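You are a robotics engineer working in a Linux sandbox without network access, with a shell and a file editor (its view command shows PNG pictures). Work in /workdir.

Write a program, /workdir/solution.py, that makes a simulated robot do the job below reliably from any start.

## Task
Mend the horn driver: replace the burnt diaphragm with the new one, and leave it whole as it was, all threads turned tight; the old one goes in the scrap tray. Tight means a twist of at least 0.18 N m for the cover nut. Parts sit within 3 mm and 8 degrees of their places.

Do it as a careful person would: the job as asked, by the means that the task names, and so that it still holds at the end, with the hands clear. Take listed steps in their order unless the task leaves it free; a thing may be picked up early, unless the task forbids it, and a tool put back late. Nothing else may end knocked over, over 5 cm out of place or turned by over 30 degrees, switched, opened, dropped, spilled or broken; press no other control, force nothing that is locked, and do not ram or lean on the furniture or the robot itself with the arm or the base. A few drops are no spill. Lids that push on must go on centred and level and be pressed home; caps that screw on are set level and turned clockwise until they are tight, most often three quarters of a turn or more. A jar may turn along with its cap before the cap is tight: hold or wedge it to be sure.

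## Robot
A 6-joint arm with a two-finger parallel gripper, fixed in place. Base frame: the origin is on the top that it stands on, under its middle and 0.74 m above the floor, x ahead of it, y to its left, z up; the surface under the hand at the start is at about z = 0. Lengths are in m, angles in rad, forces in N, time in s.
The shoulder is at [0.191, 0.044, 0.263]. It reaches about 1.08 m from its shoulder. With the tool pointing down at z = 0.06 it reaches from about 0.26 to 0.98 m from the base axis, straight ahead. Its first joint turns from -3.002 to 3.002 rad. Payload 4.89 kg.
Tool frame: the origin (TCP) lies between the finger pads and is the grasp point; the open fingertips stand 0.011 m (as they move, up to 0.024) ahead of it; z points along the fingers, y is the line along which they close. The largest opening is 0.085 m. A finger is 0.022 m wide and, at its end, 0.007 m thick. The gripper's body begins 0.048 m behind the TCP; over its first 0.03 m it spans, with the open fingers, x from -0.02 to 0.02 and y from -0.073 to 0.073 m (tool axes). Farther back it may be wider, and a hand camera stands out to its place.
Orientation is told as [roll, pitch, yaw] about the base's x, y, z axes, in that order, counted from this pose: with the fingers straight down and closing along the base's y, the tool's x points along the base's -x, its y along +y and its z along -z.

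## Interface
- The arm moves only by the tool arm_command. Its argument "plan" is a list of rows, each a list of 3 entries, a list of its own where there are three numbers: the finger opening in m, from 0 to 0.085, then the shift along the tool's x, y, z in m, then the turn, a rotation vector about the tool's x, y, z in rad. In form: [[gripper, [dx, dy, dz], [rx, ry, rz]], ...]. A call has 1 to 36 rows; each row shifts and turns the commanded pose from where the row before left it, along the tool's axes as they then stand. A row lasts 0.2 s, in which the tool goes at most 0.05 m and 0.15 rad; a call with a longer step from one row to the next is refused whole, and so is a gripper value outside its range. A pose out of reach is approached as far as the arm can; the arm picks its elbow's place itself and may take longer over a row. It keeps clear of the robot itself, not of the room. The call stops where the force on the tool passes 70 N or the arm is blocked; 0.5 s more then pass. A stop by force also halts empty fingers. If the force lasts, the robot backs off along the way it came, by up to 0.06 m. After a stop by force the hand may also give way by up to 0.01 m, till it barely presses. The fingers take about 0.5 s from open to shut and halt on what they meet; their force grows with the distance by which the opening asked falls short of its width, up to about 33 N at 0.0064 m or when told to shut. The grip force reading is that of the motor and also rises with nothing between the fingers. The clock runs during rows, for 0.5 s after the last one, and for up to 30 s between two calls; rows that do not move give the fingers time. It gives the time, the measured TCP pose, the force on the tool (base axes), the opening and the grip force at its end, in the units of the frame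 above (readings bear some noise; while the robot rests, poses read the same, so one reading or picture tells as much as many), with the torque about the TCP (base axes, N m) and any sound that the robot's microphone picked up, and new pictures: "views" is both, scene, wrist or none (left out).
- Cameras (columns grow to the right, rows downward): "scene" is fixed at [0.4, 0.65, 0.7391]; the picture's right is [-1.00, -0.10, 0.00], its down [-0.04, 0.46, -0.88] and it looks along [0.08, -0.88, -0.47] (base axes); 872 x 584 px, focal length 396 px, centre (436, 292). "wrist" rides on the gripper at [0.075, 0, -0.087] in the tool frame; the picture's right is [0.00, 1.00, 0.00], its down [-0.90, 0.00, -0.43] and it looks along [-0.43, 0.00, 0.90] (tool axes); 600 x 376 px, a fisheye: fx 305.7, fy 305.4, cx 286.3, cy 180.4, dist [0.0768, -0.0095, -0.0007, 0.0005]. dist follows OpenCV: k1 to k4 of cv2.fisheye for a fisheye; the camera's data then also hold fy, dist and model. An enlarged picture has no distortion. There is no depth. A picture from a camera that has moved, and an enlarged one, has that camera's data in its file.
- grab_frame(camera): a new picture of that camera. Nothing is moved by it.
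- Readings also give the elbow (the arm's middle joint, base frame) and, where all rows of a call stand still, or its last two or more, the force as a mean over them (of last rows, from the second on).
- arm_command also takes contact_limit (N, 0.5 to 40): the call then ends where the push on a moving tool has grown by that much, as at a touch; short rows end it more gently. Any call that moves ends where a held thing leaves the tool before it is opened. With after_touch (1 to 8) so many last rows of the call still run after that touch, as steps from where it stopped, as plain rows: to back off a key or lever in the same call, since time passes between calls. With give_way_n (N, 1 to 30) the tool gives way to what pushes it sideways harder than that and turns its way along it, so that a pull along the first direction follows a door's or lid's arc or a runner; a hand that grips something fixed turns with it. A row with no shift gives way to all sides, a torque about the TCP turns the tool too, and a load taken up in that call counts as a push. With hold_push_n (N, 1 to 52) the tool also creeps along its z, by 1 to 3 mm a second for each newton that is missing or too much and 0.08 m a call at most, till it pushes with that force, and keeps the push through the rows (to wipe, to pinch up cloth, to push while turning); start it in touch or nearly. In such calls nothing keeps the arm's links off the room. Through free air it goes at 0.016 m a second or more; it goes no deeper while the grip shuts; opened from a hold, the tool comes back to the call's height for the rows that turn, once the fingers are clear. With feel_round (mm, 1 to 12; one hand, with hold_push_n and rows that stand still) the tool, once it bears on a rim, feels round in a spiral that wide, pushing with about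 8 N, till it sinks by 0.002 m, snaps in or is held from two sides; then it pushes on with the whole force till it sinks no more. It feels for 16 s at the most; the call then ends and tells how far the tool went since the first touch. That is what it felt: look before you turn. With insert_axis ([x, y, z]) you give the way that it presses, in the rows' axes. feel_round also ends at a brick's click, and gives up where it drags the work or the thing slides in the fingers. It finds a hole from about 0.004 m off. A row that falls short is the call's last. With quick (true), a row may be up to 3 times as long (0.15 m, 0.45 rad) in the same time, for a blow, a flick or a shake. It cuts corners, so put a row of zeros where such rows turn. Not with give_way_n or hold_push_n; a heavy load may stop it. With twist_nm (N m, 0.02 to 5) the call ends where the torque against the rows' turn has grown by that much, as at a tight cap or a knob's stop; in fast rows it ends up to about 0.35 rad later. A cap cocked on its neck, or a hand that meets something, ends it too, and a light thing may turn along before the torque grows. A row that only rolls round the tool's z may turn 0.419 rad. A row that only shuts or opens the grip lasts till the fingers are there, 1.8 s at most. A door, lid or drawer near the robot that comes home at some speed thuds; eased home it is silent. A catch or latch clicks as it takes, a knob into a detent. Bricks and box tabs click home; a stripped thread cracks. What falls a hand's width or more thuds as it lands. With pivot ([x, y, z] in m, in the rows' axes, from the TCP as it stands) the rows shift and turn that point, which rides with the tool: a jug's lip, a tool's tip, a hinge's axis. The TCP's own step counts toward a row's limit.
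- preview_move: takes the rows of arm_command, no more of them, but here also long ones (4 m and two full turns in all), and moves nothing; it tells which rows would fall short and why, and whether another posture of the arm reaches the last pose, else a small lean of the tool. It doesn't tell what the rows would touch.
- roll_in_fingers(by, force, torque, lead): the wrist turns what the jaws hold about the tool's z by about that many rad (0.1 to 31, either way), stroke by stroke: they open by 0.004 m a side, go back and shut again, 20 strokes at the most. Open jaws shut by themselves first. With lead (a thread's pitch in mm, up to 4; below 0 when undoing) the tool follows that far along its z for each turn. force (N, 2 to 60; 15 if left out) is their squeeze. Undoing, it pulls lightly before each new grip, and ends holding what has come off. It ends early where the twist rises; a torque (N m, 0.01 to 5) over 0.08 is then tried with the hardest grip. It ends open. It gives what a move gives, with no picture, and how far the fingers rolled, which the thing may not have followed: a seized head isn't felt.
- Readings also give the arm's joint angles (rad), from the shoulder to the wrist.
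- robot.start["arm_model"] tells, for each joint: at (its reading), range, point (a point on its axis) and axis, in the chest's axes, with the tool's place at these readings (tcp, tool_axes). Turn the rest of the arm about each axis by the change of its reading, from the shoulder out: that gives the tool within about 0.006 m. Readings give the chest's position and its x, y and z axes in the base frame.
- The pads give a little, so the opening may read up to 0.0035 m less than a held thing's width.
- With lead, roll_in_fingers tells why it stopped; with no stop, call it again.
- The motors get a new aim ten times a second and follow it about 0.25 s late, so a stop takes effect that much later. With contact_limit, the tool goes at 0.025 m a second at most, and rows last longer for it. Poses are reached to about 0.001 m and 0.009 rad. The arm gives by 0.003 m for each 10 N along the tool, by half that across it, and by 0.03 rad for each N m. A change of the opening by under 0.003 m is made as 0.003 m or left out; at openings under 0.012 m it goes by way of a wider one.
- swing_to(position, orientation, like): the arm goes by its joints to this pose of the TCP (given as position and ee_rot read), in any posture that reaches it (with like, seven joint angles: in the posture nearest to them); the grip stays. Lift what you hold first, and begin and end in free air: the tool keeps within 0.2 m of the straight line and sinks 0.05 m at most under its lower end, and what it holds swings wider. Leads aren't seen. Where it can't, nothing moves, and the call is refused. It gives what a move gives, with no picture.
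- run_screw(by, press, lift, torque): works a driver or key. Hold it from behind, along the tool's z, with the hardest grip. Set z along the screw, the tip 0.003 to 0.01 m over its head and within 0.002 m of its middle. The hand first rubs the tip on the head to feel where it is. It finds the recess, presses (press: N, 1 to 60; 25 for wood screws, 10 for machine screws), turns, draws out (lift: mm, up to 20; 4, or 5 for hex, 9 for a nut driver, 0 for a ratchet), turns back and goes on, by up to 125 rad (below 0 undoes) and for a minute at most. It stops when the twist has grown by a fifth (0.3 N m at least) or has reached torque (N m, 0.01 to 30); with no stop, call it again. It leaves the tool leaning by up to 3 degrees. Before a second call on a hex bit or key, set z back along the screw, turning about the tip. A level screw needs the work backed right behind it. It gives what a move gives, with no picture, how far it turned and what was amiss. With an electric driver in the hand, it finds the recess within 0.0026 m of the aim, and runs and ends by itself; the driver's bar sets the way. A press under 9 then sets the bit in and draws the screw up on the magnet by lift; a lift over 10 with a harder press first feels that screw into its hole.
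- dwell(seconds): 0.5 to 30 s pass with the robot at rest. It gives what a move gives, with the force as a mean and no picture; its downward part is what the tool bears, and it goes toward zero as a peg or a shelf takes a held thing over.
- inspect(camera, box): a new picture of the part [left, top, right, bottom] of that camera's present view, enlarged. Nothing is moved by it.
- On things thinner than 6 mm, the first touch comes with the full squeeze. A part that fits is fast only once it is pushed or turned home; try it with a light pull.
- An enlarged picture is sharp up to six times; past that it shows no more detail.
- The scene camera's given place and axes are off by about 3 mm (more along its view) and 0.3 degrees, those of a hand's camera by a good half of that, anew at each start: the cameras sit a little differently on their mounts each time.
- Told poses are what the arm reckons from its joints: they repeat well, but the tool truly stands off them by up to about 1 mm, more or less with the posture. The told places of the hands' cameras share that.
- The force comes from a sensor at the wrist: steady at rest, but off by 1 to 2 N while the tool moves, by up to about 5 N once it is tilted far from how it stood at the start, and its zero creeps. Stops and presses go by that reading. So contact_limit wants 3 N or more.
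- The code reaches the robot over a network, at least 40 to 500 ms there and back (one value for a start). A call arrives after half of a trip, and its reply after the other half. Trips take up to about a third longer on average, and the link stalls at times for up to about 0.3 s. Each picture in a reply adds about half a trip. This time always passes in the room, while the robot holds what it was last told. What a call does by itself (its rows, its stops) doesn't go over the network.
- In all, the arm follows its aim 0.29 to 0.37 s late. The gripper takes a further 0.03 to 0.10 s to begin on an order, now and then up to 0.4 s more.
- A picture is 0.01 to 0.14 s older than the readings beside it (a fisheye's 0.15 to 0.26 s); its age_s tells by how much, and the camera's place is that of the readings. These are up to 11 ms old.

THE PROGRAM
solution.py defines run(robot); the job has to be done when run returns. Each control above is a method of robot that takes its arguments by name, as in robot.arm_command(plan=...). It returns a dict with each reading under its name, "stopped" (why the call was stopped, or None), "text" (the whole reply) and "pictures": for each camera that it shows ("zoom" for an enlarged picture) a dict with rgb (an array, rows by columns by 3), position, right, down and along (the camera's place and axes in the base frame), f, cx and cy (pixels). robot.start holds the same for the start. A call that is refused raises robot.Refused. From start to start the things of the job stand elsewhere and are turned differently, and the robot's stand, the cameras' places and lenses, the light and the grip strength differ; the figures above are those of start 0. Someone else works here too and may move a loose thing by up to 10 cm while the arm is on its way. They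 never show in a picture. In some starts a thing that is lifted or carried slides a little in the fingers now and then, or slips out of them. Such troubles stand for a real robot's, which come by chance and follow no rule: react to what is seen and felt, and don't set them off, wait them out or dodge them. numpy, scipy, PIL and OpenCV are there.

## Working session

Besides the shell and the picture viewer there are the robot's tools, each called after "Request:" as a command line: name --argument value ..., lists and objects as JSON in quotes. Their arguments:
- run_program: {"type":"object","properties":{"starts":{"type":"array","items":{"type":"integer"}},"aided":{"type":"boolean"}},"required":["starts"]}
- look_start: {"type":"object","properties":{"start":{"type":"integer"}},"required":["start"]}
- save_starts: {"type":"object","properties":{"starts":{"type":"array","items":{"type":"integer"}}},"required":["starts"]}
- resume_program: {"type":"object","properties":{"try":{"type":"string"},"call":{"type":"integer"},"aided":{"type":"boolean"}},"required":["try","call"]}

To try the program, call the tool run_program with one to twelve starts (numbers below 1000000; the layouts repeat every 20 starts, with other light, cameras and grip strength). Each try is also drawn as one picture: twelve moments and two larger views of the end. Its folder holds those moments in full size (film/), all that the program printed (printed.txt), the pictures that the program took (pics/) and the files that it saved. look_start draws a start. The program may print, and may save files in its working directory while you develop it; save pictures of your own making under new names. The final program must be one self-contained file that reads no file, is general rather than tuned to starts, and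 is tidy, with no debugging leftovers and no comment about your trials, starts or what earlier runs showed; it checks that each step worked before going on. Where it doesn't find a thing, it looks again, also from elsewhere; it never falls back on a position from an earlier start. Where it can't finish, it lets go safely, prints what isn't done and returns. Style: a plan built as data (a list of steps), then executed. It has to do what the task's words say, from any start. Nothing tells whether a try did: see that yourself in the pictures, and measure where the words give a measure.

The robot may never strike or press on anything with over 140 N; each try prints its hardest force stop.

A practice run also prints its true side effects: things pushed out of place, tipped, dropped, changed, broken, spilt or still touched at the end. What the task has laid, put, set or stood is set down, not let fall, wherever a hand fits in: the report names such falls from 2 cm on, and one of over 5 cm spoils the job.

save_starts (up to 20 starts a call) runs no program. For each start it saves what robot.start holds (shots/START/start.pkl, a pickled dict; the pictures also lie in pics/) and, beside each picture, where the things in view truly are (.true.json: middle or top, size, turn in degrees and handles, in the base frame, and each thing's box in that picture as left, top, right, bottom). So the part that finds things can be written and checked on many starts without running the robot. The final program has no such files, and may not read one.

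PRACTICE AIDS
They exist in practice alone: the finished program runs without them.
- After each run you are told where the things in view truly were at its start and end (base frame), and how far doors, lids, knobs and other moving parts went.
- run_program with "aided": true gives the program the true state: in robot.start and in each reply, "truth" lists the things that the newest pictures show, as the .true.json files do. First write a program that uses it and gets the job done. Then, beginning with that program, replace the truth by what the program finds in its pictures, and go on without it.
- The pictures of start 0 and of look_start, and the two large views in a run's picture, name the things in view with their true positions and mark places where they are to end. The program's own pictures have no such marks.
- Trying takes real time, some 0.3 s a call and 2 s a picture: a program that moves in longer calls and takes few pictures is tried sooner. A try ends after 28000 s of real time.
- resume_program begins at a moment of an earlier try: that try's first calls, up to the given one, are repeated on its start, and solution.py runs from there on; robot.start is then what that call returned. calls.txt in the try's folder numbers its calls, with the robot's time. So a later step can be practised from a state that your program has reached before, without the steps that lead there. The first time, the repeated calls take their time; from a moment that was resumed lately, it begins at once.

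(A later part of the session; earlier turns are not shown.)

```bash
cd /workdir && sed -n 330,760p solution.py
```

```text
    def blot(self, points):
        """Take the colour out of the picture where these points show."""
        cv2.fillConvexPoly(self.chroma, cv2.convexHull(np.int32(self.project(points))), (0, 0))
        self.cache = {}

    def colour(self, name):
        """1 where the picture has this colour, else 0."""
        if name not in self.cache:
            strength = np.linalg.norm(self.chroma, axis=2)
            if name.startswith("not "):
                mask = self.colour(name[4:]) == 0
            elif name == "grey":
                mask = (strength < 0.3) & (self.colour("table") == 0)
            elif name == "table":
                off = np.linalg.norm(self.chroma - TABLE_CHROMA, axis=2)
                mask = (off < 0.085) & (self.rgb[..., 1] > 45)
            else:
                low, high, least = HUES[name]
                hue = np.degrees(np.arctan2(self.chroma[..., 1], self.chroma[..., 0]))
                mask = ((hue - low) % 360 < high - low) & (strength > least)
            self.cache[name] = mask.astype(np.float32)
        return self.cache[name]

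    def grain(self, blur):
        """Which way edges run at each pixel (as a doubled angle), whatever their contrast."""
        if blur not in self.cache:
            if blur:
                field = cv2.GaussianBlur(self.grain(0), (0, 0), blur) * np.hypot(1, blur / 2.5)
            else:
                dx, dy = (cv2.Sobel(self.rgb, -1, *way, scale=0.125) for way in ((1, 0), (0, 1)))
                xx, yy, xy = (cv2.GaussianBlur((a * b).sum(2), (0, 0), 0.8)
                              for a, b in ((dx, dx), (dy, dy), (dx, dy)))
                energy = xx + yy
                field = np.dstack([yy - xx, -2 * xy]) / (
                    energy + 5 * np.median(energy) + 2)[..., None]
            self.cache[blur] = field.astype(np.float32)
        return self.cache[blur]

    def facing(self, rows, frames):
        eye = np.einsum("...i,...ij->...j", self.told[:3, 3] - frames[..., :3, 3],
                        frames[..., :3, :3])
        return eye @ rows[:, 6:].T > (rows[:, :3] * rows[:, 6:]).sum(1)

    def trace(self, rows, frames):
        """Where edge points show, and which way their edges run there."""
        pixels = self.project(carry(frames, rows[:, :3]))
        run = self.project(carry(frames, rows[:, :3] + 1e-4 * rows[:, 3:6])) - pixels
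        return pixels, run / (np.linalg.norm(run, axis=-1, keepdims=True) + 1e-12)

    def mean(self, values, rows, frames):
        seen = self.facing(rows, frames)
        return (values * seen).sum(-1) / np.maximum(seen.sum(-1), 0.4 * len(rows))

    def colour_match(self, colour, rows, frames):
        values = self.sample(self.colour(colour), self.project(carry(frames, rows[:, :3])))
        return self.mean(values, rows, frames)

    def edge_match(self, rows, frames, blur=0.0):
        pixels, run = self.trace(rows, frames)
        blur = round(blur / self.pixel(frames[0, :3, 3]))
        field, (x, y) = self.sample(self.grain(blur), pixels), np.moveaxis(run, -1, 0)
        return self.mean(field[..., 0] * (x * x - y * y) + field[..., 1] * 2 * x * y, rows, frames)

    def nearest_edges(self, rows, frame, reach):
        """For model points: the point, the picture's best edge near it, and that edge's normal."""
        pixels, run = self.trace(rows, frame)
        normal = run[:, ::-1] * (1, -1)
        width = max(reach / self.pixel(frame[:3, 3]), 1.5)
        offsets = np.arange(-np.ceil(2 * width) - 2, np.ceil(2 * width) + 3) / 2
        across = pixels[:, None] + offsets[:, None] * normal[:, None]
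        profile = sum(self.sample(self.rgb, across + k * run[:, None]) for k in (-1.5, 0, 1.5)) / 3
        slope, offsets = np.linalg.norm(profile[:, 2:] - profile[:, :-2], axis=2), offsets[1:-1]
        peaks = (slope[:, 1:-1] >= slope[:, :-2]) & (slope[:, 1:-1] > slope[:, 2:])
        merit = peaks * np.sqrt(slope[:, 1:-1]) * np.exp(-0.5 * (offsets[1:-1] / width) ** 2)
        best, each = merit.argmax(1) + 1, np.arange(len(rows))
        before, peak, after = (slope[each, best + k] for k in (-1, 0, 1))
        skew = (after - before) / (2 * peak - before - after + 1e-6)
        shift = offsets[best] + np.clip(skew, -1, 1) / 4
        good = ((merit.max(1) > 0) & (peak > 2.5) & self.facing(rows, frame)
                & self.inside(across[:, [0, -1]]).all(1))
        return rows[good, :3], (pixels + shift[:, None] * normal)[good], normal[good]


def colour_score(views, shape, frames):
    """How well a shape's own colours match, the first above all, and how well those around it."""
    *body, around = (np.mean([view.colour_match(*group, frames) for view in views], 0)
                     for group in shape.body + [shape.around])
    return body[0] * (1 + np.mean(body[1:] or body, 0)) / 2, around


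def edge_score(views, shape, frames, blur=0.0):
    return np.mean([view.edge_match(shape.edges, frames, blur) for view in views], 0)


def fit(views, shape, frame, freedom, reach=0.0012, calibrate=False):
    """Settle a pose onto the pictures' edges; to calibrate, the camera's mounting as well."""
    camera, start = views[0].camera, frame
    if not np.any(freedom):
        return frame
    leeway = np.r_[freedom * (0.004, 0.004, 0.004, 0.15, 0.15, 0.15 * (shape.turns > 0)),
                   np.repeat((0.002, 0.0003), 3) * calibrate]
    loose = leeway > 0
    mount, guess = camera.mount, np.zeros(loose.sum())

    def unpack(values):
        steps = np.zeros(12)
        steps[loose] = values * leeway[loose]
        return start @ nudge(steps[:6]), mount + steps[6:]

    def misses(values):
        trial, seat = unpack(values)
        out = []
        for view, (points, pixels, normal) in zip(views, found):
            off = view.project(carry(trial, points), view.told @ nudge(seat)) - pixels
            out.append((off * normal).sum(1) / max(0.2 * window / view.pixel(start[:3, 3]), 0.4))
        out = np.concatenate(out)
        return np.r_[np.sign(out) * np.sqrt(np.log1p(out ** 2)), values]

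    for window in np.geomspace(reach, 0.0004, 5 if calibrate else 3):
        found = [view.nearest_edges(shape.edges, frame, window) for view in views]
        guess = least_squares(misses, guess, max_nfev=25).x
        frame, camera.mount = unpack(guess)
    return frame


class Sighting:
    """A pose settled onto the pictures, and how well they bear it out."""

    def __init__(self, views, shape, frame, freedom):
        frame = fit(views, shape, frame, freedom)
        if shape.turns and freedom[5]:
            turned = frame @ nudge(np.outer(np.linspace(-0.3, 0.3, 121), (0, 0, 0, 0, 0, 1)))
            gain = edge_score(views, shape, turned)
            if gain.max() > gain[60] + 0.04:
                frame = fit(views, shape, turned[gain.argmax()], freedom)
        self.shape, self.frame = shape, frame
        self.edges = edge_score(views, shape, frame[None])[0]
        self.body, self.around = (score[0] for score in colour_score(views, shape, frame[None]))
        self.merit = self.edges + self.body / 2 + self.around / 8
        self.sure = self.edges > 0.5 and self.body > 0.45 and self.around >= 0.75 * shape.faint


def search(views, shape, guess, spread, most=1, allowed=None):
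    """The best sightings within a spread (six half-ranges) of a guess, best first."""
    rng = np.random.default_rng(0)
    spread = np.array(spread, float)
    spread[5] = min(spread[5], PI / shape.turns) if shape.turns else 0
    pitch = np.clip(shape.radius / 5, 0.004, 0.009)
    count = 8 * spread[0] * spread[1] / pitch ** 2 * (1 + 400 * spread[2])
    steps = rng.uniform(-1, 1, (int(np.clip(count, 3000, 2e5)), 6)) * spread
    steps[:, 3:5] *= rng.uniform(0, 1, (len(steps), 1))

    def frames_of(steps):
        return guess @ nudge(steps * (1, 1, 1, 1, 1, 0)) @ nudge(steps * (0, 0, 0, 0, 0, 1))

    def ranked(steps, blur):
        scores = [[]]
        for first in range(0, len(steps), 3000):
            frames = frames_of(steps[first:first + 3000])
            body, around = colour_score(views, shape, frames)
            scores.append(edge_score(views, shape, frames, blur) + body / 2 + around / 8 if blur
                          else body + np.minimum(body, around))
        return steps[np.argsort(-np.concatenate(scores))]

    if allowed is not None:
        steps = steps[allowed(frames_of(steps)[:, :2, 3])]
    if spread[0] > 0.06:
        steps = ranked(steps, None)[:25000]
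    if spread[0] <= 0.06 or spread[2]:
        steps = ranked(steps, 0.0015 + 0.008 * spread[0])
    found, distinct = [], min(shape.radius * (0.5 if spread[2] else 1.2), spread[0])
    while len(found) < most and len(steps):
        near = np.hypot(*(steps - steps[0])[:, :2].T) < distinct
        best, steps = steps[near][:40], steps[~near]
        for size, turn in ((0.003, PI), (0.002, 0), (0.0014, 0), (0.001, 0), (0.0006, 0)):
            angle = size / min(shape.radius, 0.03)
            scale = np.minimum((size, size, size, angle, angle, max(angle, turn)), spread / 2)
            crowd = np.repeat(best, 50 if turn else 25, 0)
            crowd = np.vstack([best, crowd + rng.normal(size=crowd.shape) * scale])
            crowd[:, 5] = wrap(crowd[:, 5] * shape.turns) / max(shape.turns, 1)
            best = ranked(np.clip(crowd, -spread, spread), size / 2)[:40]
        found.append(Sighting(views, shape, frames_of(best[0]), spread > 0))
    return sorted(found, key=lambda sighting: -sighting.merit)


def track(views, shape, guess, freedom):
    """The sighting of a thing that is at or close to a guess."""
    near = Sighting(views, shape, guess, freedom)
    wider = search(views, shape, guess, freedom * (0.007, 0.007, 0.006, 0.25, 0.25, 0.4), 2)[0]
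    return wider if wider.merit > near.merit + 0.04 else near


def reconcile(views, shape, guess):
    """A thing's pose on the table from looks from several sides, and the camera's mounting."""
    frames = [search([view], shape, guess, (0.02, 0.02, 0, 0, 0, PI))[0].frame for view in views]
    rows = np.vstack([np.c_[np.eye(2), view.told[:2, :2]] for view in views])
    misses = np.concatenate([(frame - frames[-1])[:2, 3] for frame in frames])
    shift, offset = np.linalg.lstsq(rows, misses, rcond=0.05)[0].reshape(2, 2)
    views[0].camera.mount[:2] -= offset
    frame = pose(*shift) @ frames[-1]
    for reach in (0.004, 0.002, 0.0008):
        frame = fit(views, shape, frame, FLAT, reach, calibrate=True)
    return frame


# ---------------------------------------------------------------- the arm

WIDE_OPEN = 0.085
WRIST_LIMIT = 2.98
NEAREST, FARTHEST = 0.285, 0.93
TOOL_SIGNS = (1, -1, -1)


def finger_reach(opening):
    """How far the fingertips stand ahead of the grasp point."""
    return 0.024 - 0.013 * (opening / WIDE_OPEN) ** 2.5


class Arm:
    """Moves the hand (z up, x toward its camera). Rows are gathered, then sent together."""

    def __init__(self, robot):
        start = robot.start
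        self.robot, self.rows, self.load = robot, [], None
        self.note(start)
        self.aim, self.opening = self.hand, min(self.gap, WIDE_OPEN)
        self.axis = np.add(start["chest position"], start["arm_model"]["point"][0])[:2]
        (radius, bearing), first = self.polar(self.hand), start["joint angles"][0]
        self.offset = radius * np.sin(bearing - first)
        self.roll_zero = self.roll - first + yaw_of(self.hand)

    def note(self, reading):
        self.reading, self.gap = reading, reading["finger_gap"]
        self.roll = reading["joint angles"][6]
        self.hand = pose(*reading["position"])
        self.hand[:3, :3] = Rotation.from_euler("xyz", reading["ee_rot"]).as_matrix()
        self.hand = self.hand @ pose(yaw=PI)

    def call(self, control, **arguments):
        try:
            return getattr(self.robot, control)(**arguments)
        except self.robot.Refused as refusal:
            raise Trouble(f"{control} was refused: {refusal}") from refusal

    def command(self, control, **arguments):
        """Use a control that moves the hand by itself, and go on from where it ends."""
        self.note(self.call(control, **arguments))
        self.aim = self.hand

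    def polar(self, frame):
        x, y = frame[:2, 3] - self.axis
        return np.array([np.hypot(x, y), np.arctan2(y, x)])

    def joints_at(self, frame):
        """The first joint's angle and the wrist's roll, with the hand upright in this pose."""
        radius, bearing = self.polar(frame)
        first = bearing - np.arcsin(np.clip(self.offset / radius, -1, 1))
        return np.array([first, wrap(first - yaw_of(frame) + self.roll_zero)])

    def row(self, step):
        step = np.r_[np.round(step[:3], 4), np.round(step[3:], 3)]
        self.aim = self.aim @ nudge(step)
        self.rows.append([self.opening, *(step.reshape(2, 3) * TOOL_SIGNS).tolist()])
        return self

    def wait(self, count=1):
        for _ in range(count):
            self.row(np.zeros(6))
        return self

    def fingers(self, opening):
        self.opening = round(float(min(opening, WIDE_OPEN)), 4)
        return self.wait()

    def glide(self, goal, pace=0.04):
        start, way = self.aim, steps_of(between(self.aim, goal))
        shift, turn = np.linalg.norm(way.reshape(2, 3), axis=1)
        if shift > 1e-4 or turn > 1e-3:
            count = int(np.ceil(max(shift / pace, turn / 0.14)))
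            for share in np.linspace(0, 1, count + 1)[1:]:
                self.row(steps_of(between(self.aim, start @ nudge(way * share))))
        return self

    def lift(self, height, pace=0.015):
        return self.glide(raised(self.aim, height), pace)

    def spin(self, angle, rise=0.0):
        """Roll anticlockwise about the fingers' axis, rising along it meanwhile."""
        count = int(np.ceil(abs(angle) / 0.415))
        for lift in np.diff(np.round(np.linspace(0, rise, count + 1), 4)):
            self.row(np.array([0, 0, lift, 0, 0, angle / count]))
        return self

    def send(self, **options):
        """Run the gathered rows. True if they ended at a touch or twist that was asked for."""
        rows, self.rows = self.rows, []
        end, self.aim = self.aim, self.hand
        for first in range(0, len(rows), 36):
            self.command("arm_command", plan=rows[first:first + 36], views="none", **options)
            stop = self.reading["stopped"] or ""
            lost = self.load and ("left the tool" in stop or self.gap < self.load - 0.003)
            short = "out of reach" in self.reading["text"]
            if stop or lost or short:
                if "row's line" not in stop:
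                    self.command("dwell", seconds=0.5)
                if lost:
                    self.load = None
                    raise Slipped("the part left the fingers")
                if short or not options:
                    raise Trouble(stop or "a pose is out of reach")
                return True
        self.aim = end @ nudge(0.3 * steps_of(between(end, self.hand)))
        return False

    def settle(self, goal):
        """Correct the hand's pose by its readings."""
        for _ in range(3):
            miss = steps_of(between(self.hand, goal))
            if np.all(np.abs(miss) < (0.0004, 0.0004, 0.001, 0.008, 0.008, 0.01)):
                return
            self.aim = self.aim @ nudge(0.5 * steps_of(between(self.aim, self.hand)))
            self.glide(goal, 0.01).wait().send()

    def route(self, goal, floor):
        """Poses that lead up, round the base and down; floor(places) is the least height there."""
        start, way = self.aim, steps_of(between(self.aim, goal))
        if np.hypot(*way[:2]) < 0.005 and np.linalg.norm(way[3:]) < 0.3:
            return [goal]
        swing, roll = self.joints_at(goal) - self.joints_at(start)
        turn = swing - roll
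        share = np.linspace(0, 1, int(max(apart(start, goal) / 0.019, abs(turn) / 0.13)) + 2)
        radius, bearing = np.linspace(self.polar(start), self.polar(goal), len(share)).T
        places = self.axis + np.clip(radius, NEAREST, FARTHEST)[:, None] * unit(bearing)
        spans = np.linalg.norm(places[:, None] - places, axis=2)
        level = start[2, 3] if start[2, 3] > 0.19 else min(start[2, 3], goal[2, 3])
        heights = np.maximum((floor(places) - spans).max(1), level)
        return [pose(*place, z, yaw_of(start) + turn * part)
                for place, z, part in zip(places, heights, share)] + [goal]

    def travel(self, goal, floor):
        *way, goal = self.route(goal, floor)
        pace = 0.028 if self.load else 0.045
        for index, frame in enumerate(way):
            corner = index in (0, len(way) - 1) and abs(frame[2, 3] - goal[2, 3]) > 0.005
            self.glide(frame, pace).wait(int(corner))
        self.glide(goal, pace).wait(2).send()

    def reaches(self, goal, floor, then=()):
        """Whether the way to a goal, and on to further poses, is within the arm's reach."""
        way = self.route(goal, floor)
        way = [self.aim] + way[:-2:4] + way[-2:] + list(then)
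        plan = [[self.opening, *(steps_of(between(*pair)).reshape(2, 3) * TOOL_SIGNS).tolist()]
                for pair in zip(way, way[1:])]
        return "every row is in reach" in self.call("preview_move", plan=plan)["text"]

    def stand(self, over, z, floor):
        """Look down on a place; where that is out of reach, turn the hand and stand back."""
        for back in (0, 0.25 * z, 0.45 * z):
            for turn in (0, PI / 2, -PI / 2, PI):
                goal = levelled(over, z) @ pose(yaw=turn) @ pose(back)
                if self.reaches(goal, floor):
                    return self.travel(goal, floor)
        raise Trouble("no place to look from is in reach")


class Eye:
    """The camera on the hand."""

    def __init__(self, arm):
        self.arm, self.camera = arm, Camera()
        self.first = View(arm.robot.start["pictures"]["wrist"], self.camera).balanced()
        self.seat = between(arm.hand, self.first.told)

    def wide(self):
        reply = self.arm.call("grab_frame", camera="wrist")
        return View(reply["pictures"]["wrist"], self.camera).balanced()

    def zoom(self, frame, shape, margin=0.008):
        """An enlarged picture of a thing at this pose."""
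        rim = carry(frame, halo(shape.radius + margin, shape.height)[:, :3])
        pixels = self.first.project(rim, self.arm.hand @ self.seat)
        size = np.array(self.first.rgb.shape[1::-1])
        middle = np.clip((pixels.min(0) + pixels.max(0)) / 2, 0, size)
        half = max(np.ptp(pixels, axis=0).max() / 2, 40)
        box = np.r_[np.maximum(middle - half, 0), np.minimum(middle + half, size)].astype(int)
        reply = self.arm.call("inspect", camera="wrist", box=box.tolist())
        return View(reply["pictures"]["zoom"], self.camera)


class TableMap:
    """Where the table has been seen to be bare.

    room is each cell's distance from anything else; open leaves small things out of account.
    """

    CELL = 0.01

    def __init__(self):
        axis = np.arange(-120, 121) * self.CELL
        self.places = np.stack(np.meshgrid(axis, axis, indexing="ij"), -1)
        self.bare = np.zeros(self.places.shape[:2], np.uint8)
        self.room = self.open = np.zeros(self.bare.shape)

    def distances(self, frame):
        return np.linalg.norm(self.places - frame[:2, 3], axis=2)

    def add(self, view):
        pixels = view.project(np.dstack([self.places, np.zeros(self.bare.shape)]))
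        table = view.sample(cv2.medianBlur(view.colour("table"), 5), pixels) > 0.5
        self.bare |= table & (self.distances(view.told) < 0.75)
        _, labels, stats, _ = cv2.connectedComponentsWithStats(1 - self.bare, connectivity=4)
        small = stats[labels, cv2.CC_STAT_AREA] * self.CELL ** 2 < 0.03
        self.room, self.open = (cv2.distanceTransform(mask, cv2.DIST_L2, 5) * self.CELL
                                for mask in (self.bare, self.bare | small))

    def block(self, frame):
        self.room = np.minimum(self.room, self.distances(frame))

    def open_at(self, places):
        cells = np.round((places - self.places[0, 0]) / self.CELL).astype(int)
        return self.open[tuple(np.clip(cells, 0, len(self.open) - 1).T)]

# ---------------------------------------------------------------- the job

LOOK_Z, SEARCH_Z, HIGH_Z = 0.135, 0.2, 0.36
LOW_THINGS_Z = 0.033
THREAD_Z = 0.0503
STROKE = 2 * WRIST_LIMIT
TIGHT_NM = (0.28, 0.22)  # the lesser twist is for a grip that slips before the greater
PAD_DEPTH = 0.0165
```

```bash
cd /workdir && sed -n 760,1130p solution.py
```

```text
PAD_DEPTH = 0.0165
CAMERA_UP_LIMIT, CAMERA_DOWN_LIMIT = -1.25, 0.87
GRASP_PITCHES = np.array([-0.5, -0.3, -0.15, 0, 0.15, 0.3, 0.5, 0.7, 0.87])
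SETTLING_TILT = 1.07
STUDS = copies(STUD_ANGLES, *[circle(0.0025, z, 6, (STUD_RADIUS, 0)) for z in (0.047, STUD_TOP_Z)])


class Thing:
    """Something on the table, and where it was last seen. Its first shape is the upright one."""

    def __init__(self, name, shapes):
        self.name, self.shapes, self.shape, self.frame = name, shapes, shapes[0], None

    def points(self, frame=None):
        return carry(self.frame if frame is None else frame, self.shape.edges[:, :3])


class Part(Thing):
    """A part of the driver.

    seat is its pose on the driver, lead the height from which it is lowered onto that, and
    grip_z the height of the grasp point over its foot. The fingers shut only by pinch past its
    width: shut fully on nothing, they would reach down to the table.
    """

    def __init__(self, name, shapes, seat, lead, width, grip_z, pinch=0.007, beneath=None):
        super().__init__(name, shapes)
        self.seat, self.lead, self.width, self.grip_z = seat, lead, width, grip_z
        self.opening, self.squeeze = width + 0.010, width - pinch
        self.beneath, self.threaded = beneath, shapes is NUT
        self.tried = self.tight = self.lost = False


def make_parts():
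    on_plate = pose(z=PLATE_Z)
    parts = [Part(f"nut {number}", NUT, pose(*STUD_RADIUS * unit(angle), NUT_SEAT_Z),
                  0.014, 0.026, 0.0455, 0.012) for number, angle in enumerate(STUD_ANGLES, 1)]
    parts += [Part("cover", COVER, on_plate, 0.024, 0.057, 0.0295, 0.009, beneath="clamp ring"),
              Part("clamp ring", RING, pose(z=0.05), 0.011, 0.048, 0.024, beneath="new diaphragm"),
              Part("burnt diaphragm", BURNT_DIAPHRAGM, on_plate, 0.017, 0.048, 0.024, 0.005),
              Part("new diaphragm", NEW_DIAPHRAGM, on_plate, 0.017, 0.048, 0.024, 0.005)]
    return {part.name: part for part in parts}


def best_rest(lean):
    """The least tilt at which a held part can be set down, and the hand's pitch for that.

    lean is the pitch that the hand would have with the part upright. A part that would not
    settle on its foot is stood on its side, to be righted from there.
    """
    rest = wrap(np.clip(wrap(lean), CAMERA_UP_LIMIT, CAMERA_DOWN_LIMIT) - lean)
    if SETTLING_TILT < abs(rest) < PI / 2:
        rest = np.copysign(PI / 2, rest)
    return rest, wrap(lean + rest)


class Job:
    def __init__(self, robot):
        self.arm = Arm(robot)
        self.eye, self.map, self.parts = Eye(self.arm), TableMap(), make_parts()
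        self.driver, self.tray = Thing("driver", [DRIVER]), Thing("scrap tray", [TRAY])
        self.held = self.in_hand = None

    # ------------------------------------------------------------ where things are

    def others(self, thing):
        return [part for part in self.parts.values()
                if part.frame is not None and part not in (thing, self.held)]

    def obstacles(self, part):
        """Points on all the small things but this part."""
        return np.vstack([thing.points() for thing in self.others(part) + [self.driver, self.tray]
                          if thing.frame is not None] + [carry(self.driver.frame, STUDS[:, :3])])

    def on_driver(self, frame):
        return apart(frame, self.driver.frame) < 0.07 and frame[2, 3] > 0.025

    def in_tray(self, part):
        middle = between(self.tray.frame, part.frame @ pose(z=part.shape.height / 2))[:3, 3]
        return np.all(np.abs(middle) < (0.045, 0.035, 0.018))

    def stud_under(self, part):
        """The stud that a nut is on, or None."""
        for angle in STUD_ANGLES:
            stud = self.driver.frame @ pose(*STUD_RADIUS * unit(angle))
            if (part.threaded and apart(stud, part.frame) < 0.003 and tilt_of(part.frame) < 0.2
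                    and PLATE_Z < part.frame[2, 3] < STUD_TOP_Z - 0.001):
                return stud
        return None

    def seated(self, part):
        miss, turns = between(self.driver.frame @ part.seat, part.frame), part.shape.turns
        return (np.hypot(*miss[:2, 3]) < 0.002 and abs(miss[2, 3]) < 0.0012
                and tilt_of(miss) < 0.04 and abs(wrap(yaw_of(miss) * turns)) <= 0.09 * turns)

    def parked(self, part):
        return (abs(part.frame[2, 3]) < 0.002 and tilt_of(part.frame) < 0.05
                and apart(part.frame, self.driver.frame) > 0.075 + part.shape.radius)

    def moved(self, thing, frame):
        """Note a thing's new pose; what lies on the driver has gone along with it."""
        if thing is self.driver:
            for part in self.others(thing):
                if self.on_driver(part.frame):
                    part.frame = frame @ between(thing.frame, part.frame)
        thing.frame = frame

    def floor(self, places):
        """How high the hand has to be over these places to pass with what it holds."""
        points, hang, span = self.obstacles(None), 0.034, 0.07
        if self.held:
            hang = max(0.024, -self.held.points(self.in_hand)[:, 2].min())
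        near = np.linalg.norm(places[:, None] - points[:, :2], axis=2) < span
        return np.maximum((near * points[:, 2]).max(1), LOW_THINGS_Z) + hang + 0.008

    # ------------------------------------------------------------ looking

    def may_lie(self, places):
        """Whether a part may lie at these places: on the open table, the driver or the tray."""
        good = self.map.open_at(places) > 0.01
        for thing in (self.driver, self.tray):
            if thing.frame is not None:
                good |= np.linalg.norm(places - thing.frame[:2, 3], axis=1) < 0.08
        return good

    def without_likes(self, view, thing):
        """A picture in which known parts that look just like this thing cannot be taken for it."""
        for other in self.others(thing):
            if other.shape is thing.shape:
                rim = halo(other.shape.radius + 0.003, other.shape.height)
                view.blot(carry(other.frame, rim[:, :3]))
        return view

    def overview(self, over):
        """A wide picture from high above a place; it adds to the map of the table."""
        if not self.held:
            self.arm.fingers(WIDE_OPEN)
        self.arm.stand(over, HIGH_Z, lambda places: HIGH_Z)
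        view = self.eye.wide()
        self.map.add(view)
        return view

    def scan(self, view, thing, shapes, near):
        """A thing's pose on the table from a wide picture, made sure of by an enlarged one."""
        tipped = np.array([0, 0, 0.003, 0.25, 0.25, 0])
        view = self.without_likes(view, thing)
        allowed = self.may_lie if isinstance(thing, Part) else None
        leads = [lead for shape in shapes for lead in search(
            [view], shape, levelled(near, 0), (0.45, 0.45, 0, 0, 0, PI), 5, allowed)]
        for lead in sorted(leads, key=lambda lead: -lead.merit)[:3]:
            shape = lead.shape
            close = self.eye.zoom(lead.frame, shape, 0.02)
            spread = (0.008, 0.008, 0, 0, 0, PI) + tipped * (shape is not shapes[0])
            seen = search([close], shape, lead.frame, spread)[0]
            beside = halo(1.3 * shape.radius + 0.004, shape.height)
            if seen.sure and close.colour_match("table", beside, seen.frame[None])[0] > 0.4:
                return seen.frame @ shape.rest
        return None

    def hunt(self, thing, shapes, leads):
        """Look for a thing from above: over each lead, and then from all round the first."""
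        stands = [lead @ pose(yaw=turn) for turn in (0, PI) for lead in leads]
        stands += [leads[0] @ pose(yaw=angle) @ pose(reach)
                   for reach in (0.15, 0.4) for angle in np.arange(0.5, 6) * PI / 3]
        for stand in stands:
            with suppress(Trouble):
                frame = self.scan(self.overview(stand), thing, shapes, stand)
                if frame is not None:
                    return frame
        raise Trouble(f"the {thing.name} was not found")

    def follow(self, thing):
        """Measure the driver or the tray again from where the hand is; True if it is there.

        A held part hides some of it; where its red mark is hidden, its turn is left as it was.
        """
        shape, view = thing.shape, self.eye.zoom(thing.frame, thing.shape)
        seen = track([view], shape, thing.frame, FLAT)
        if view.colour_match(*shape.body[-1], seen.frame[None])[0] < 0.8:
            seen = track([view], shape, thing.frame, SHIFT)
        there = seen.edges > (0.28 if self.held else 0.45)
        if there:
            self.moved(thing, seen.frame)
        return there

    def visit(self, thing):
        """Look at the driver or the tray from close by; where it isn't, search for it."""
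        for _ in range(3):
            over = pose(*thing.frame[:2, 3], 0, yaw_of(self.driver.frame))
            self.arm.stand(over, LOOK_Z, self.floor)
            if self.follow(thing):
                return
            self.moved(thing, self.hunt(thing, thing.shapes, [thing.frame]))
        raise Trouble(f"the {thing.name} is not seen well enough")

    def adopt(self, part, seen, views):
        """Take a sighting as a part's pose, made exact by what the part rests on.

        Of the turns that look alike, the one nearest to its last is kept.
        """
        frame, turns = seen.frame @ seen.shape.rest, part.shape.turns
        back = yaw_of(between(frame, part.frame))
        part.frame = frame @ pose(yaw=back - wrap(back * turns) / max(turns, 1))
        part.lost, stud, z = False, self.stud_under(part), frame[2, 3]
        if stud is not None:
            part.frame = fit(views, part.shape, levelled(stud, z), HEIGHT)
        elif tilt_of(part.frame) < 0.045:
            levels = [part.seat[2, 3], PLATE_Z] if self.on_driver(part.frame) else [
                TRAY_FLOOR_Z if self.in_tray(part) else 0.0]
            for level in levels:
                if abs(level - z) < (0.0012 if level > 0.01 else 0.0025):
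                    part.frame = fit(views, part.shape, levelled(part.frame, level), FLAT)

    def measure(self, part):
        """Measure an upright part from close by; True if it is about where it was.

        A sheen may wash its colour out, so clear edges right at its place will do as well.
        """
        self.arm.fingers(max(part.opening, 0.05))
        if self.on_driver(part.frame):
            self.visit(self.driver)
        else:
            self.arm.travel(self.grasp(part) @ pose(z=0.06), self.floor)
        view = self.eye.zoom(part.frame, part.shape)
        seen = track([view], part.shape, part.frame, FREE)
        unmoved = np.linalg.norm((seen.frame - part.frame)[:3, 3]) < 0.003
        there = seen.sure or unmoved and seen.edges > 0.75
        if there:
            self.adopt(part, seen, [view])
        return there

    def rummage(self, part, near):
        """Look from two sides for a part that may lie any way up; True if it is found."""
        views = []
        for turn in (0, np.copysign(PI / 2, self.arm.roll)):
            over = pose(*near[:2, 3], 0, yaw_of(self.arm.aim) + turn)
            self.arm.fingers(WIDE_OPEN).stand(over, SEARCH_Z, self.floor)
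            if not views and apart(over, self.driver.frame) < 0.12:
                self.follow(self.driver)
            views.append(self.without_likes(self.eye.zoom(over, DRIVER, 0.075), part))
        found = []
        for shape in part.shapes:
            z, lean = (0.003, 0.25) if shape.faint else (0.033, 0.9)
            spread = (0.105, 0.105, z + 0.004, lean, lean, PI)
            sightings = search(views, shape, raised(over, z), spread, 4, self.may_lie)
            found += [seen for seen in sightings if seen.sure]
        if found:
            self.adopt(part, max(found, key=lambda seen: seen.merit), views)
        return bool(found)

    def locate(self, part):
        """Look at a part; where it isn't, search round that place, on the driver, and afar."""
        if not part.lost and tilt_of(part.frame) < 0.1 and self.measure(part):
            return
        for _ in range(4):
            part.lost, last = True, part.frame
            if self.rummage(part, last):
                if apart(part.frame, last) < 0.04:
                    return
            elif not self.rummage(part, self.driver.frame):
                found = self.hunt(part, part.shapes, [levelled(last, 0)])
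                part.frame = pose(*found[:2, 3], 0, yaw_of(last))
        raise Trouble(f"the {part.name} is not seen well enough")

    # ------------------------------------------------------------ choosing the hand's pose

    def risks(self, part, points, hands):
        """For poses of the hand: how much it crowds these points, big things and the table."""
        x, y, z = np.moveaxis(carry(np.linalg.inv(hands), points), -1, 0)
        side, tip = part.opening / 2, finger_reach(part.width)
        depth = np.zeros(len(hands))
        for middle, half, inner, outer, start in (
                (0, 0.011, side, side + 0.007, -tip),  # fingers
                (0, 0.02, side, side + 0.03, 0.02),  # knuckles
                (0, 0.02, -1, 0.073, 0.048),  # body
                (0.05, 0.05, -1, 0.025, 0.062),  # camera
                (0, 0.045, -1, 0.045, 0.08), (0, 0.065, -1, 0.065, 0.17)):  # flange, wrist
            inside = [half - abs(x - middle), abs(y) - inner, outer - abs(y), z - start]
            depth = np.maximum(depth, np.min(inside, 0).max(1) + 0.003)
        camera, wrist = np.moveaxis(carry(hands, np.array([(0.1, 0, 0.06), (0, 0, 0.242)])), 1, 0)
        out = wrist[:, :2] - self.arm.axis
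        outward = (hands[:, :2, 2] * out).sum(1) / np.linalg.norm(out, axis=1)
        forearm_z = wrist[:, 2] + 0.1 * outward / np.hypot(outward, hands[:, 2, 2])
        rolls = np.array([self.arm.joints_at(hand)[1] for hand in hands])
        return (2000 * depth + 200 * np.maximum(0.14 - forearm_z, 0) + 9 * (abs(rolls) > 2.8)
                + 20 * np.maximum(0.08 - self.map.open_at(camera[:, :2]), 0)
                + 300 * np.maximum(0.14 - self.map.open_at(wrist[:, :2]), 0) * (wrist[:, 2] < 0.25))

    def grasp(self, part):
        """The hand's pose for taking a part across its round side.

        It is in reach and clear of other things, and lets a fallen part be turned upright.
        """
        frame, tip, hands, costs = part.frame, finger_reach(part.squeeze), [], []
        uphill = np.arctan2(frame[2, 1], frame[2, 0]) if np.hypot(*frame[2, :2]) > 0.1 else 0
        lowest = max(part.points()[:, 2].min(), 0) + 0.002
        tips = np.array([(x, y * part.opening / 2, -tip) for x in (0.011, -0.011) for y in (1, -1)])
        for turn in uphill + np.arange(12) * PI / 6:
            waist = frame @ pose(z=part.grip_z - PAD_DEPTH, yaw=turn)
            upright = np.arctan2(waist[2, 0], waist[2, 2])
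            later = self.arm.joints_at(self.driver.frame @ pose(yaw=turn))[1]
            awkward = 0.3 * (turn != 0) + 0.3 * abs(np.sin(turn)) + 3 * (abs(later) > 2.8)
            for lean in np.unique(np.round([0, *upright + GRASP_PITCHES], 3)):
                hand = waist @ pitched(lean) @ pose(z=PAD_DEPTH)
                if tilt_of(hand) < CAMERA_DOWN_LIMIT + 0.03:
                    hands.append(raised(hand, max(lowest - carry(hand, tips)[:, 2].min(), 0)))
                    rest, pitch = best_rest(lean)
                    costs.append(10 * abs(rest) + 4 * abs(pitch) + 3 * tilt_of(hand)
                                 + 5 * abs(hand[2, 1]) + awkward)
        points = np.vstack([self.obstacles(part), part.points()])
        costs = self.risks(part, points, np.array(hands)) + costs
        for index in np.argsort(costs)[:np.sum(costs < costs.min() + 25)]:
            if self.arm.reaches(hands[index] @ pose(z=0.06), self.floor, [hands[index]]):
                return hands[index]
        raise Trouble(f"the {part.name} is out of reach")

    def free_spot(self, part):
        """A pose on the bare table for the held part: near, roomy and well within reach."""
        lean = -np.arctan2(self.in_hand[0, 2], self.in_hand[2, 2])
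        lie = pitched(best_rest(lean)[0]) @ pose(yaw=yaw_of(pitched(lean) @ self.in_hand))
        lie = raised(lie, -part.points(lie)[:, 2].min())
        good = self.map.room > part.shape.radius + 0.035
        for other in self.others(part) + [self.driver, self.tray]:
            gap = 0.045 if isinstance(other, Part) else 0.06
            good &= self.map.distances(other.frame) > other.shape.radius + part.shape.radius + gap
        radius = self.map.distances(pose(*self.arm.axis))
        cost = (self.map.distances(self.driver.frame) + self.map.distances(self.arm.hand) / 2
                + 3 * abs(radius - np.clip(radius, NEAREST + 0.1, FARTHEST - 0.1))
                - 1.5 * np.minimum(self.map.open, 0.18))
        turns, points, choices = wrap(np.arange(12) * PI / 6), self.obstacles(part), []
        while good.any() and len(choices) < 150:
            spots = np.array([pose(*self.map.places[good][cost[good].argmin()], 0,
                                   yaw_of(self.arm.hand) + turn) @ lie for turn in turns])
            hands = spots @ np.linalg.inv(self.in_hand)
            risks = 0.3 * abs(turns) + 10 * cost[good].min() + self.risks(part, points, hands)
            choices += [(risks[index], spots[index]) for index in np.argsort(risks)[:3]]
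            good &= self.map.distances(spots[0]) > 0.04
        for _, spot in sorted(choices, key=lambda choice: choice[0]):
            hand = spot @ np.linalg.inv(self.in_hand)
            around = [pose(*0.06 * unit(angle), 0.08) @ hand for angle in np.arange(4) * PI / 2]
            if self.arm.reaches(raised(hand, 0.03), self.floor, [hand] + around):
                return spot
        raise Trouble(f"there is no room for the {part.name}")

    def tray_spot(self):
        """A place in the tray, counted from the tray, that the held part can be brought to."""
        inward = -self.tray.frame[:2, 3] / np.hypot(*self.tray.frame[:2, 3])
        for shift in (0, 0.012, -0.012):
            for turn in (0, PI / 2, -PI / 2, PI):
                spot = pose(*self.tray.frame[:2, 3] + shift * inward, TRAY_FLOOR_Z,
                            yaw_of(self.driver.frame) + turn)
                hand = spot @ np.linalg.inv(self.in_hand)
                if self.arm.reaches(raised(hand, 0.04), self.floor, [hand]):
                    return between(self.tray.frame, spot)
        raise Trouble("the tray is out of reach")

    # ------------------------------------------------------------ handling

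    def check_grip(self, part):
        if abs(self.arm.gap - part.width) > 0.003:
            raise Trouble(f"the {part.name} is not between the fingers")

    def pick(self, part):
        """Take a part that has just been located, off its thread if it is on one."""
        arm, hand = self.arm, self.grasp(part)
        top = part.points(between(hand, part.frame))[:, 2].max()
        above = hand @ pose(z=min(top + 0.032, 0.055))
        arm.fingers(part.opening).travel(above, self.floor)
        arm.settle(above)
        if arm.glide(hand, 0.004).send(contact_limit=6) and between(hand, arm.hand)[2, 3] > 0.003:
            raise Trouble(f"the fingers met something on the way to the {part.name}")
```

```bash
cd /workdir && sed -n 1130,1441p solution.py; grep -n "truth" solution.py; ls runs/002_start4/pics | head
```

```text
            raise Trouble(f"the fingers met something on the way to the {part.name}")
        arm.fingers(part.squeeze).wait(2).send()
        self.check_grip(part)
        self.in_hand = between(arm.hand, part.frame)
        if self.stud_under(part) is not None:
            self.unscrew(part)
        self.held, arm.load, gripped = part, part.width, arm.aim
        if arm.lift(0.006, 0.002).lift(0.018, 0.005).send(contact_limit=10):
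            self.held = arm.load = None
            arm.glide(gripped, 0.005).send()
            raise Trouble(f"the {part.name} does not come away")

    def line_up(self, target, exact):
        """Bring the held part to a pose, allowing for how it sits in the fingers."""
        arm, part = self.arm, self.held
        near_enough = np.array([0.0005, 0.0005, 0.002, 0.015, 0.015, 0.014]) * (1 if exact else 5)
        for _ in range(4):
            guess = arm.hand @ self.in_hand
            view = self.eye.zoom(guess, part.shape)
            seen = track([view], part.shape, guess, FREE)
            if not seen.sure:
                seen = search([view], part.shape, guess, (0.012, 0.012, 0.012, 0.7, 0.7, 0.8), 4)[0]
            if not seen.sure:
                if exact:
                    raise Trouble(f"the {part.name} is not seen well in the fingers")
                return
            self.in_hand = between(arm.hand, seen.frame)
            if exact and tilt_of(self.in_hand) > 0.12:
                raise Trouble(f"the {part.name} sits askew in the fingers")
            if np.all(np.abs(steps_of(between(target, seen.frame))) < near_enough):
                return
            arm.settle(target @ np.linalg.inv(self.in_hand))

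    def lower(self, base, place, lead):
        """Carry the held part to a place on a base (None: the table) and lower it till it touches.

        Returns how far above that place it came to rest.
        """
        arm, above = self.arm, raised(place, lead) @ np.linalg.inv(self.in_hand)
        arm.travel(base.frame @ above if base else above, self.floor)
        if base and not self.follow(base):
            self.moved(base, self.hunt(base, base.shapes, [base.frame]))
            arm.travel(base.frame @ above, self.floor)
            if not self.follow(base):
                raise Trouble(f"the {base.name} is not seen well enough")
        target = base.frame @ place if base else place
        if tilt_of(self.in_hand) < 0.5:
            self.line_up(raised(target, lead), exact=base is self.driver)
        height = (arm.hand @ self.in_hand)[2, 3] - target[2, 3]
        arm.lift(-height - 0.003, 0.002).send(contact_limit=4)
        return (arm.hand @ self.in_hand)[2, 3] - target[2, 3]

    def release(self):
        arm, part = self.arm, self.held
        part.frame = arm.hand @ self.in_hand
        self.held = arm.load = None
        arm.fingers(part.opening).wait().glide(arm.aim @ pose(z=0.05), 0.015).lift(0.01).send()

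    def park(self):
        """Set the held part down on the table."""
        for _ in range(3):
            spot, tipped = self.free_spot(self.held), tilt_of(self.in_hand) > 0.3
            if self.lower(None, spot, 0.025 if tipped else 0.012) < (0.014 if tipped else 0.006):
                return self.release()
            self.map.block(spot)
            self.arm.lift(0.02).send()
        raise Trouble(f"something is in the way of the {self.held.name}")

    def feel_home(self, place):
        """Press on a part that has stopped short; one with holes feels round for the studs."""
        arm, part = self.arm, self.held
        feel = {"feel_round": 3} if part.shapes in (NUT, COVER) else {}
        arm.wait(10).send(hold_push_n=6, **feel)
        arm.aim = arm.hand
        if (arm.hand @ self.in_hand)[2, 3] - place[2, 3] > 0.002:
            raise Trouble(f"the {part.name} does not go down to its place")

    # ------------------------------------------------------------ threads

    def regrip(self, nut, roll):
        """Let go of a nut on its stud, roll the wrist to this reading, and grip again."""
        self.arm.fingers(nut.opening).spin(self.arm.roll - roll).wait().fingers(0)

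    def comes_free(self):
        """Try the gripped nut with a light pull."""
        arm = self.arm
        arm.wait(3).send()
        before = arm.reading["mean force"][2]
        arm.lift(0.002).wait(3).send()
        if arm.reading["mean force"][2] > before - 3:
            return True
        arm.lift(-0.002).wait().send()
        return False

    def unscrew(self, nut):
        needed = (THREAD_Z - nut.frame[2, 3]) / PITCH * 2 * PI
        nut.tight = False
        for strokes in range(12):
            if strokes * STROKE > needed - 4 and self.comes_free():
                self.in_hand = pose(z=-nut.grip_z)
                return
            self.regrip(nut, WRIST_LIMIT)
            self.arm.spin(STROKE, STROKE / (2 * PI) * PITCH).wait().send()
            self.check_grip(nut)
        raise Trouble(f"the {nut.name} does not come off")

    def screw_down(self, nut):
        """Start the held nut on its thread, run it down and tighten it."""
        arm, stud = self.arm, self.driver.frame @ nut.seat
        start, axis = arm.aim, levelled(arm.hand @ self.in_hand, 0)
        for angle in np.linspace(0, min(WRIST_LIMIT - arm.roll, 2.5), 19)[1:]:
            arm.glide(axis @ pose(z=-angle / (2 * PI) * PITCH, yaw=-angle) @ between(axis, start))
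        arm.send()
        self.held = arm.load = None
        nut.frame = levelled(stud, THREAD_Z)
        upright = pose(*stud[:2, 3], THREAD_Z + nut.grip_z, yaw_of(arm.aim))
        arm.fingers(nut.opening).glide(upright, 0.005).send()
        arm.settle(upright)
        for _ in range(9):
            self.regrip(nut, -WRIST_LIMIT)
            arm.send()
            self.check_grip(nut)
            snug = arm.spin(-STROKE, -STROKE / (2 * PI) * PITCH).wait().send(twist_nm=0.15)
            if snug or arm.hand[2, 3] < NUT_SEAT_Z + nut.grip_z - 0.0005:
                break
        arm.fingers(nut.opening).wait().send()
        for torque in TIGHT_NM:
            arm.command("roll_in_fingers", by=9, torque=torque, lead=PITCH * 1000)
            nut.frame, nut.tight = stud, "torque asked" in arm.reading["text"]
            if nut.tight:
                break
        arm.fingers(max(arm.gap, nut.opening)).lift(0.03).send()

    # ------------------------------------------------------------ the steps of the plan

    def find_driver(self):
        arm = self.arm
        views = (View(arm.robot.start["pictures"]["scene"], Camera()).balanced(), self.eye.first)
        leads = [lead for view in views for lead in search(
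            [view], WHOLE_DRIVER, WORLD, (1, 1, 0, 0, 0, PI), 4,
            lambda places: np.abs(np.hypot(*places.T) - 0.6) < 0.35)]
        leads = [lead.frame for lead in sorted(leads, key=lambda lead: -lead.merit)[:3]]
        with suppress(Trouble):
            arm.glide(levelled(arm.aim, HIGH_Z)).send()
        for goal in (levelled(lead, HIGH_Z) for lead in leads):
            if arm.reaches(goal, lambda places: HIGH_Z):
                break
            with suppress(Trouble):
                arm.command("swing_to", position=goal[:3, 3].tolist(),
                            orientation=[0, 0, float(wrap(yaw_of(goal) + PI))],
                            like=arm.reading["joint angles"])
                break
        self.driver.frame = self.hunt(self.driver, [WHOLE_DRIVER], leads + [arm.hand])

    def survey(self):
        """Map the table round the driver, and find the tray and the new diaphragm."""
        wanted = (self.tray, self.parts["new diaphragm"])
        for turn in (0, 2 * PI / 3, -2 * PI / 3):
            view = self.overview(self.driver.frame @ pose(yaw=turn))
            for thing in wanted:
                if thing.frame is None:
                    thing.frame = self.scan(view, thing, [thing.shape], self.driver.frame)
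        for thing in wanted:
            if thing.frame is None:
                thing.frame = self.hunt(thing, thing.shapes, [self.driver.frame])

    def calibrate(self):
        """Learn how the camera sits on the hand from three looks at the driver."""
        arm, driver, views = self.arm, self.driver, []
        way = np.copysign(1, arm.joints_at(driver.frame)[1])
        for turn, z, side in ((PI, 0.17, 0.015), (PI / 2, 0.115, -0.015), (0, LOOK_Z, 0)):
            arm.stand(driver.frame @ pose(0, side, 0, way * turn), z, lambda places: z)
            views.append(self.eye.zoom(driver.frame, WHOLE_DRIVER, 0.012))
        frame = reconcile(views, WHOLE_DRIVER, driver.frame)
        if min(edge_score([view], WHOLE_DRIVER, frame[None])[0] for view in views) < 0.55:
            self.eye.camera.mount = np.zeros(6)
            driver.frame = self.hunt(driver, [WHOLE_DRIVER], [driver.frame])
            raise Trouble("the looks at the driver do not agree")
        driver.frame = frame
        for part in self.parts.values():
            if part.frame is None:
                part.frame = frame @ part.seat

    def set_aside(self, name):
        """See to it that a part stands upright on the table."""
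        part = self.parts[name]
        for _ in range(5):
            self.locate(part)
            if self.parked(part):
                return
            self.pick(part)
            self.park()
        raise Trouble(f"the {name} does not lie flat on the table")

    def scrap(self, name):
        """See to it that a part lies in the scrap tray."""
        part = self.parts[name]
        self.visit(self.tray)
        self.locate(part)
        if self.in_tray(part):
            return
        if tilt_of(part.frame) > 0.05:
            self.set_aside(name)
        self.pick(part)
        if self.lower(self.tray, self.tray_spot(), 0.036) > 0.01:
            raise Trouble(f"something is in the way of the {name}")
        self.release()
        self.locate(part)
        if not self.in_tray(part):
            raise Trouble(f"the {name} is not in the tray")

    def mount(self, name):
        """See to it that a part sits in its place on the driver; a nut, that it is tight."""
        part = self.parts[name]
        if part.tried:
            if self.done(part):
                return
            self.set_aside(name)
            self.visit(self.driver)
            if part.beneath:
                self.mount(part.beneath)
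        part.tried = True
        self.set_aside(name)
        self.pick(part)
        place = part.seat
        if part.threaded:
            place = pose(*place[:2, 3], THREAD_Z, yaw_of(self.in_hand))
        if self.lower(self.driver, place, part.seat[2, 3] + part.lead - place[2, 3]) > 0.002:
            self.feel_home(place)
        if part.threaded:
            self.screw_down(part)
        else:
            self.release()
        if not self.done(part):
            raise Trouble(f"the {name} does not sit as it should")

    def done(self, part):
        self.locate(part)
        return self.seated(part) and part.tight == part.threaded

    def check(self):
        """Look the finished work over once more; seated nuts mean that all beneath is seated."""
        self.scrap("burnt diaphragm")
        for nut in NUTS:
            self.mount(nut)

    def withdraw(self):
        arm = self.arm
        arm.fingers(WIDE_OPEN).glide(levelled(arm.aim, max(arm.aim[2, 3], 0.25))).send()

    def let_go(self):
        """After trouble: put down what is held, open the fingers and lift the hand clear."""
        arm, part = self.arm, self.held
        if arm.load:
            with suppress(Trouble, Slipped):
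                arm.lift(0.025, 0.01).send()
                return self.park()
        if arm.load:
            with suppress(Trouble, Slipped):
                arm.lift(-arm.aim[2, 3], 0.003).send(contact_limit=4)
        if arm.load:
            part.lost = True
            return self.release()
        if part:
            part.frame, part.lost = levelled(arm.hand @ self.in_hand, 0), True
            self.held = arm.load = None
        else:
            arm.fingers(max(arm.opening, arm.gap + 0.008)).wait()
        arm.glide(arm.aim @ pose(z=0.03), 0.015).lift(0.01).send()


NUTS = ("nut 1", "nut 2", "nut 3")
PLAN = [
    ("find the driver", Job.find_driver),
    ("find the tray, the new diaphragm and room on the table", Job.survey),
    ("measure the driver", Job.calibrate),
    *[(f"unscrew {nut}", Job.set_aside, nut) for nut in NUTS],
    ("lift off the cover", Job.set_aside, "cover"),
    ("lift off the clamp ring", Job.set_aside, "clamp ring"),
    ("put the burnt diaphragm in the scrap tray", Job.scrap, "burnt diaphragm"),
    ("fit the new diaphragm", Job.mount, "new diaphragm"),
    ("put the clamp ring back", Job.mount, "clamp ring"),
    ("put the cover back", Job.mount, "cover"),
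    *[(f"screw {nut} on tight", Job.mount, nut) for nut in NUTS],
    ("look the work over", Job.check),
    ("take the hand away", Job.withdraw),
]
ATTEMPTS = 6
SETBACKS = (Trouble, Slipped, ValueError, IndexError, cv2.error)


def attempt(job, title, action, *arguments):
    """Do one step; after trouble or a picture it can't work out, try again. True if it got done."""
    for _ in range(ATTEMPTS):
        try:
            action(job, *arguments)
            return True
        except SETBACKS as setback:
            print(f"{title}: {setback}")
            with suppress(*SETBACKS):
                job.let_go()
    return False


def run(robot):
    job = Job(robot)
    for index, step in enumerate(PLAN):
        if not attempt(job, *step):
            print("Not done: " + "; ".join(title for title, *_ in PLAN[index:-1]) + ".")
            attempt(job, *PLAN[-1])
            return
    print("The driver is mended and the burnt diaphragm is in the scrap tray.")
000_scene.json
000_scene.png
000_wrist.json
000_wrist.png
001_zoom.json
001_zoom.png
002_zoom.json
002_zoom.png
003_zoom.json
003_zoom.png
```

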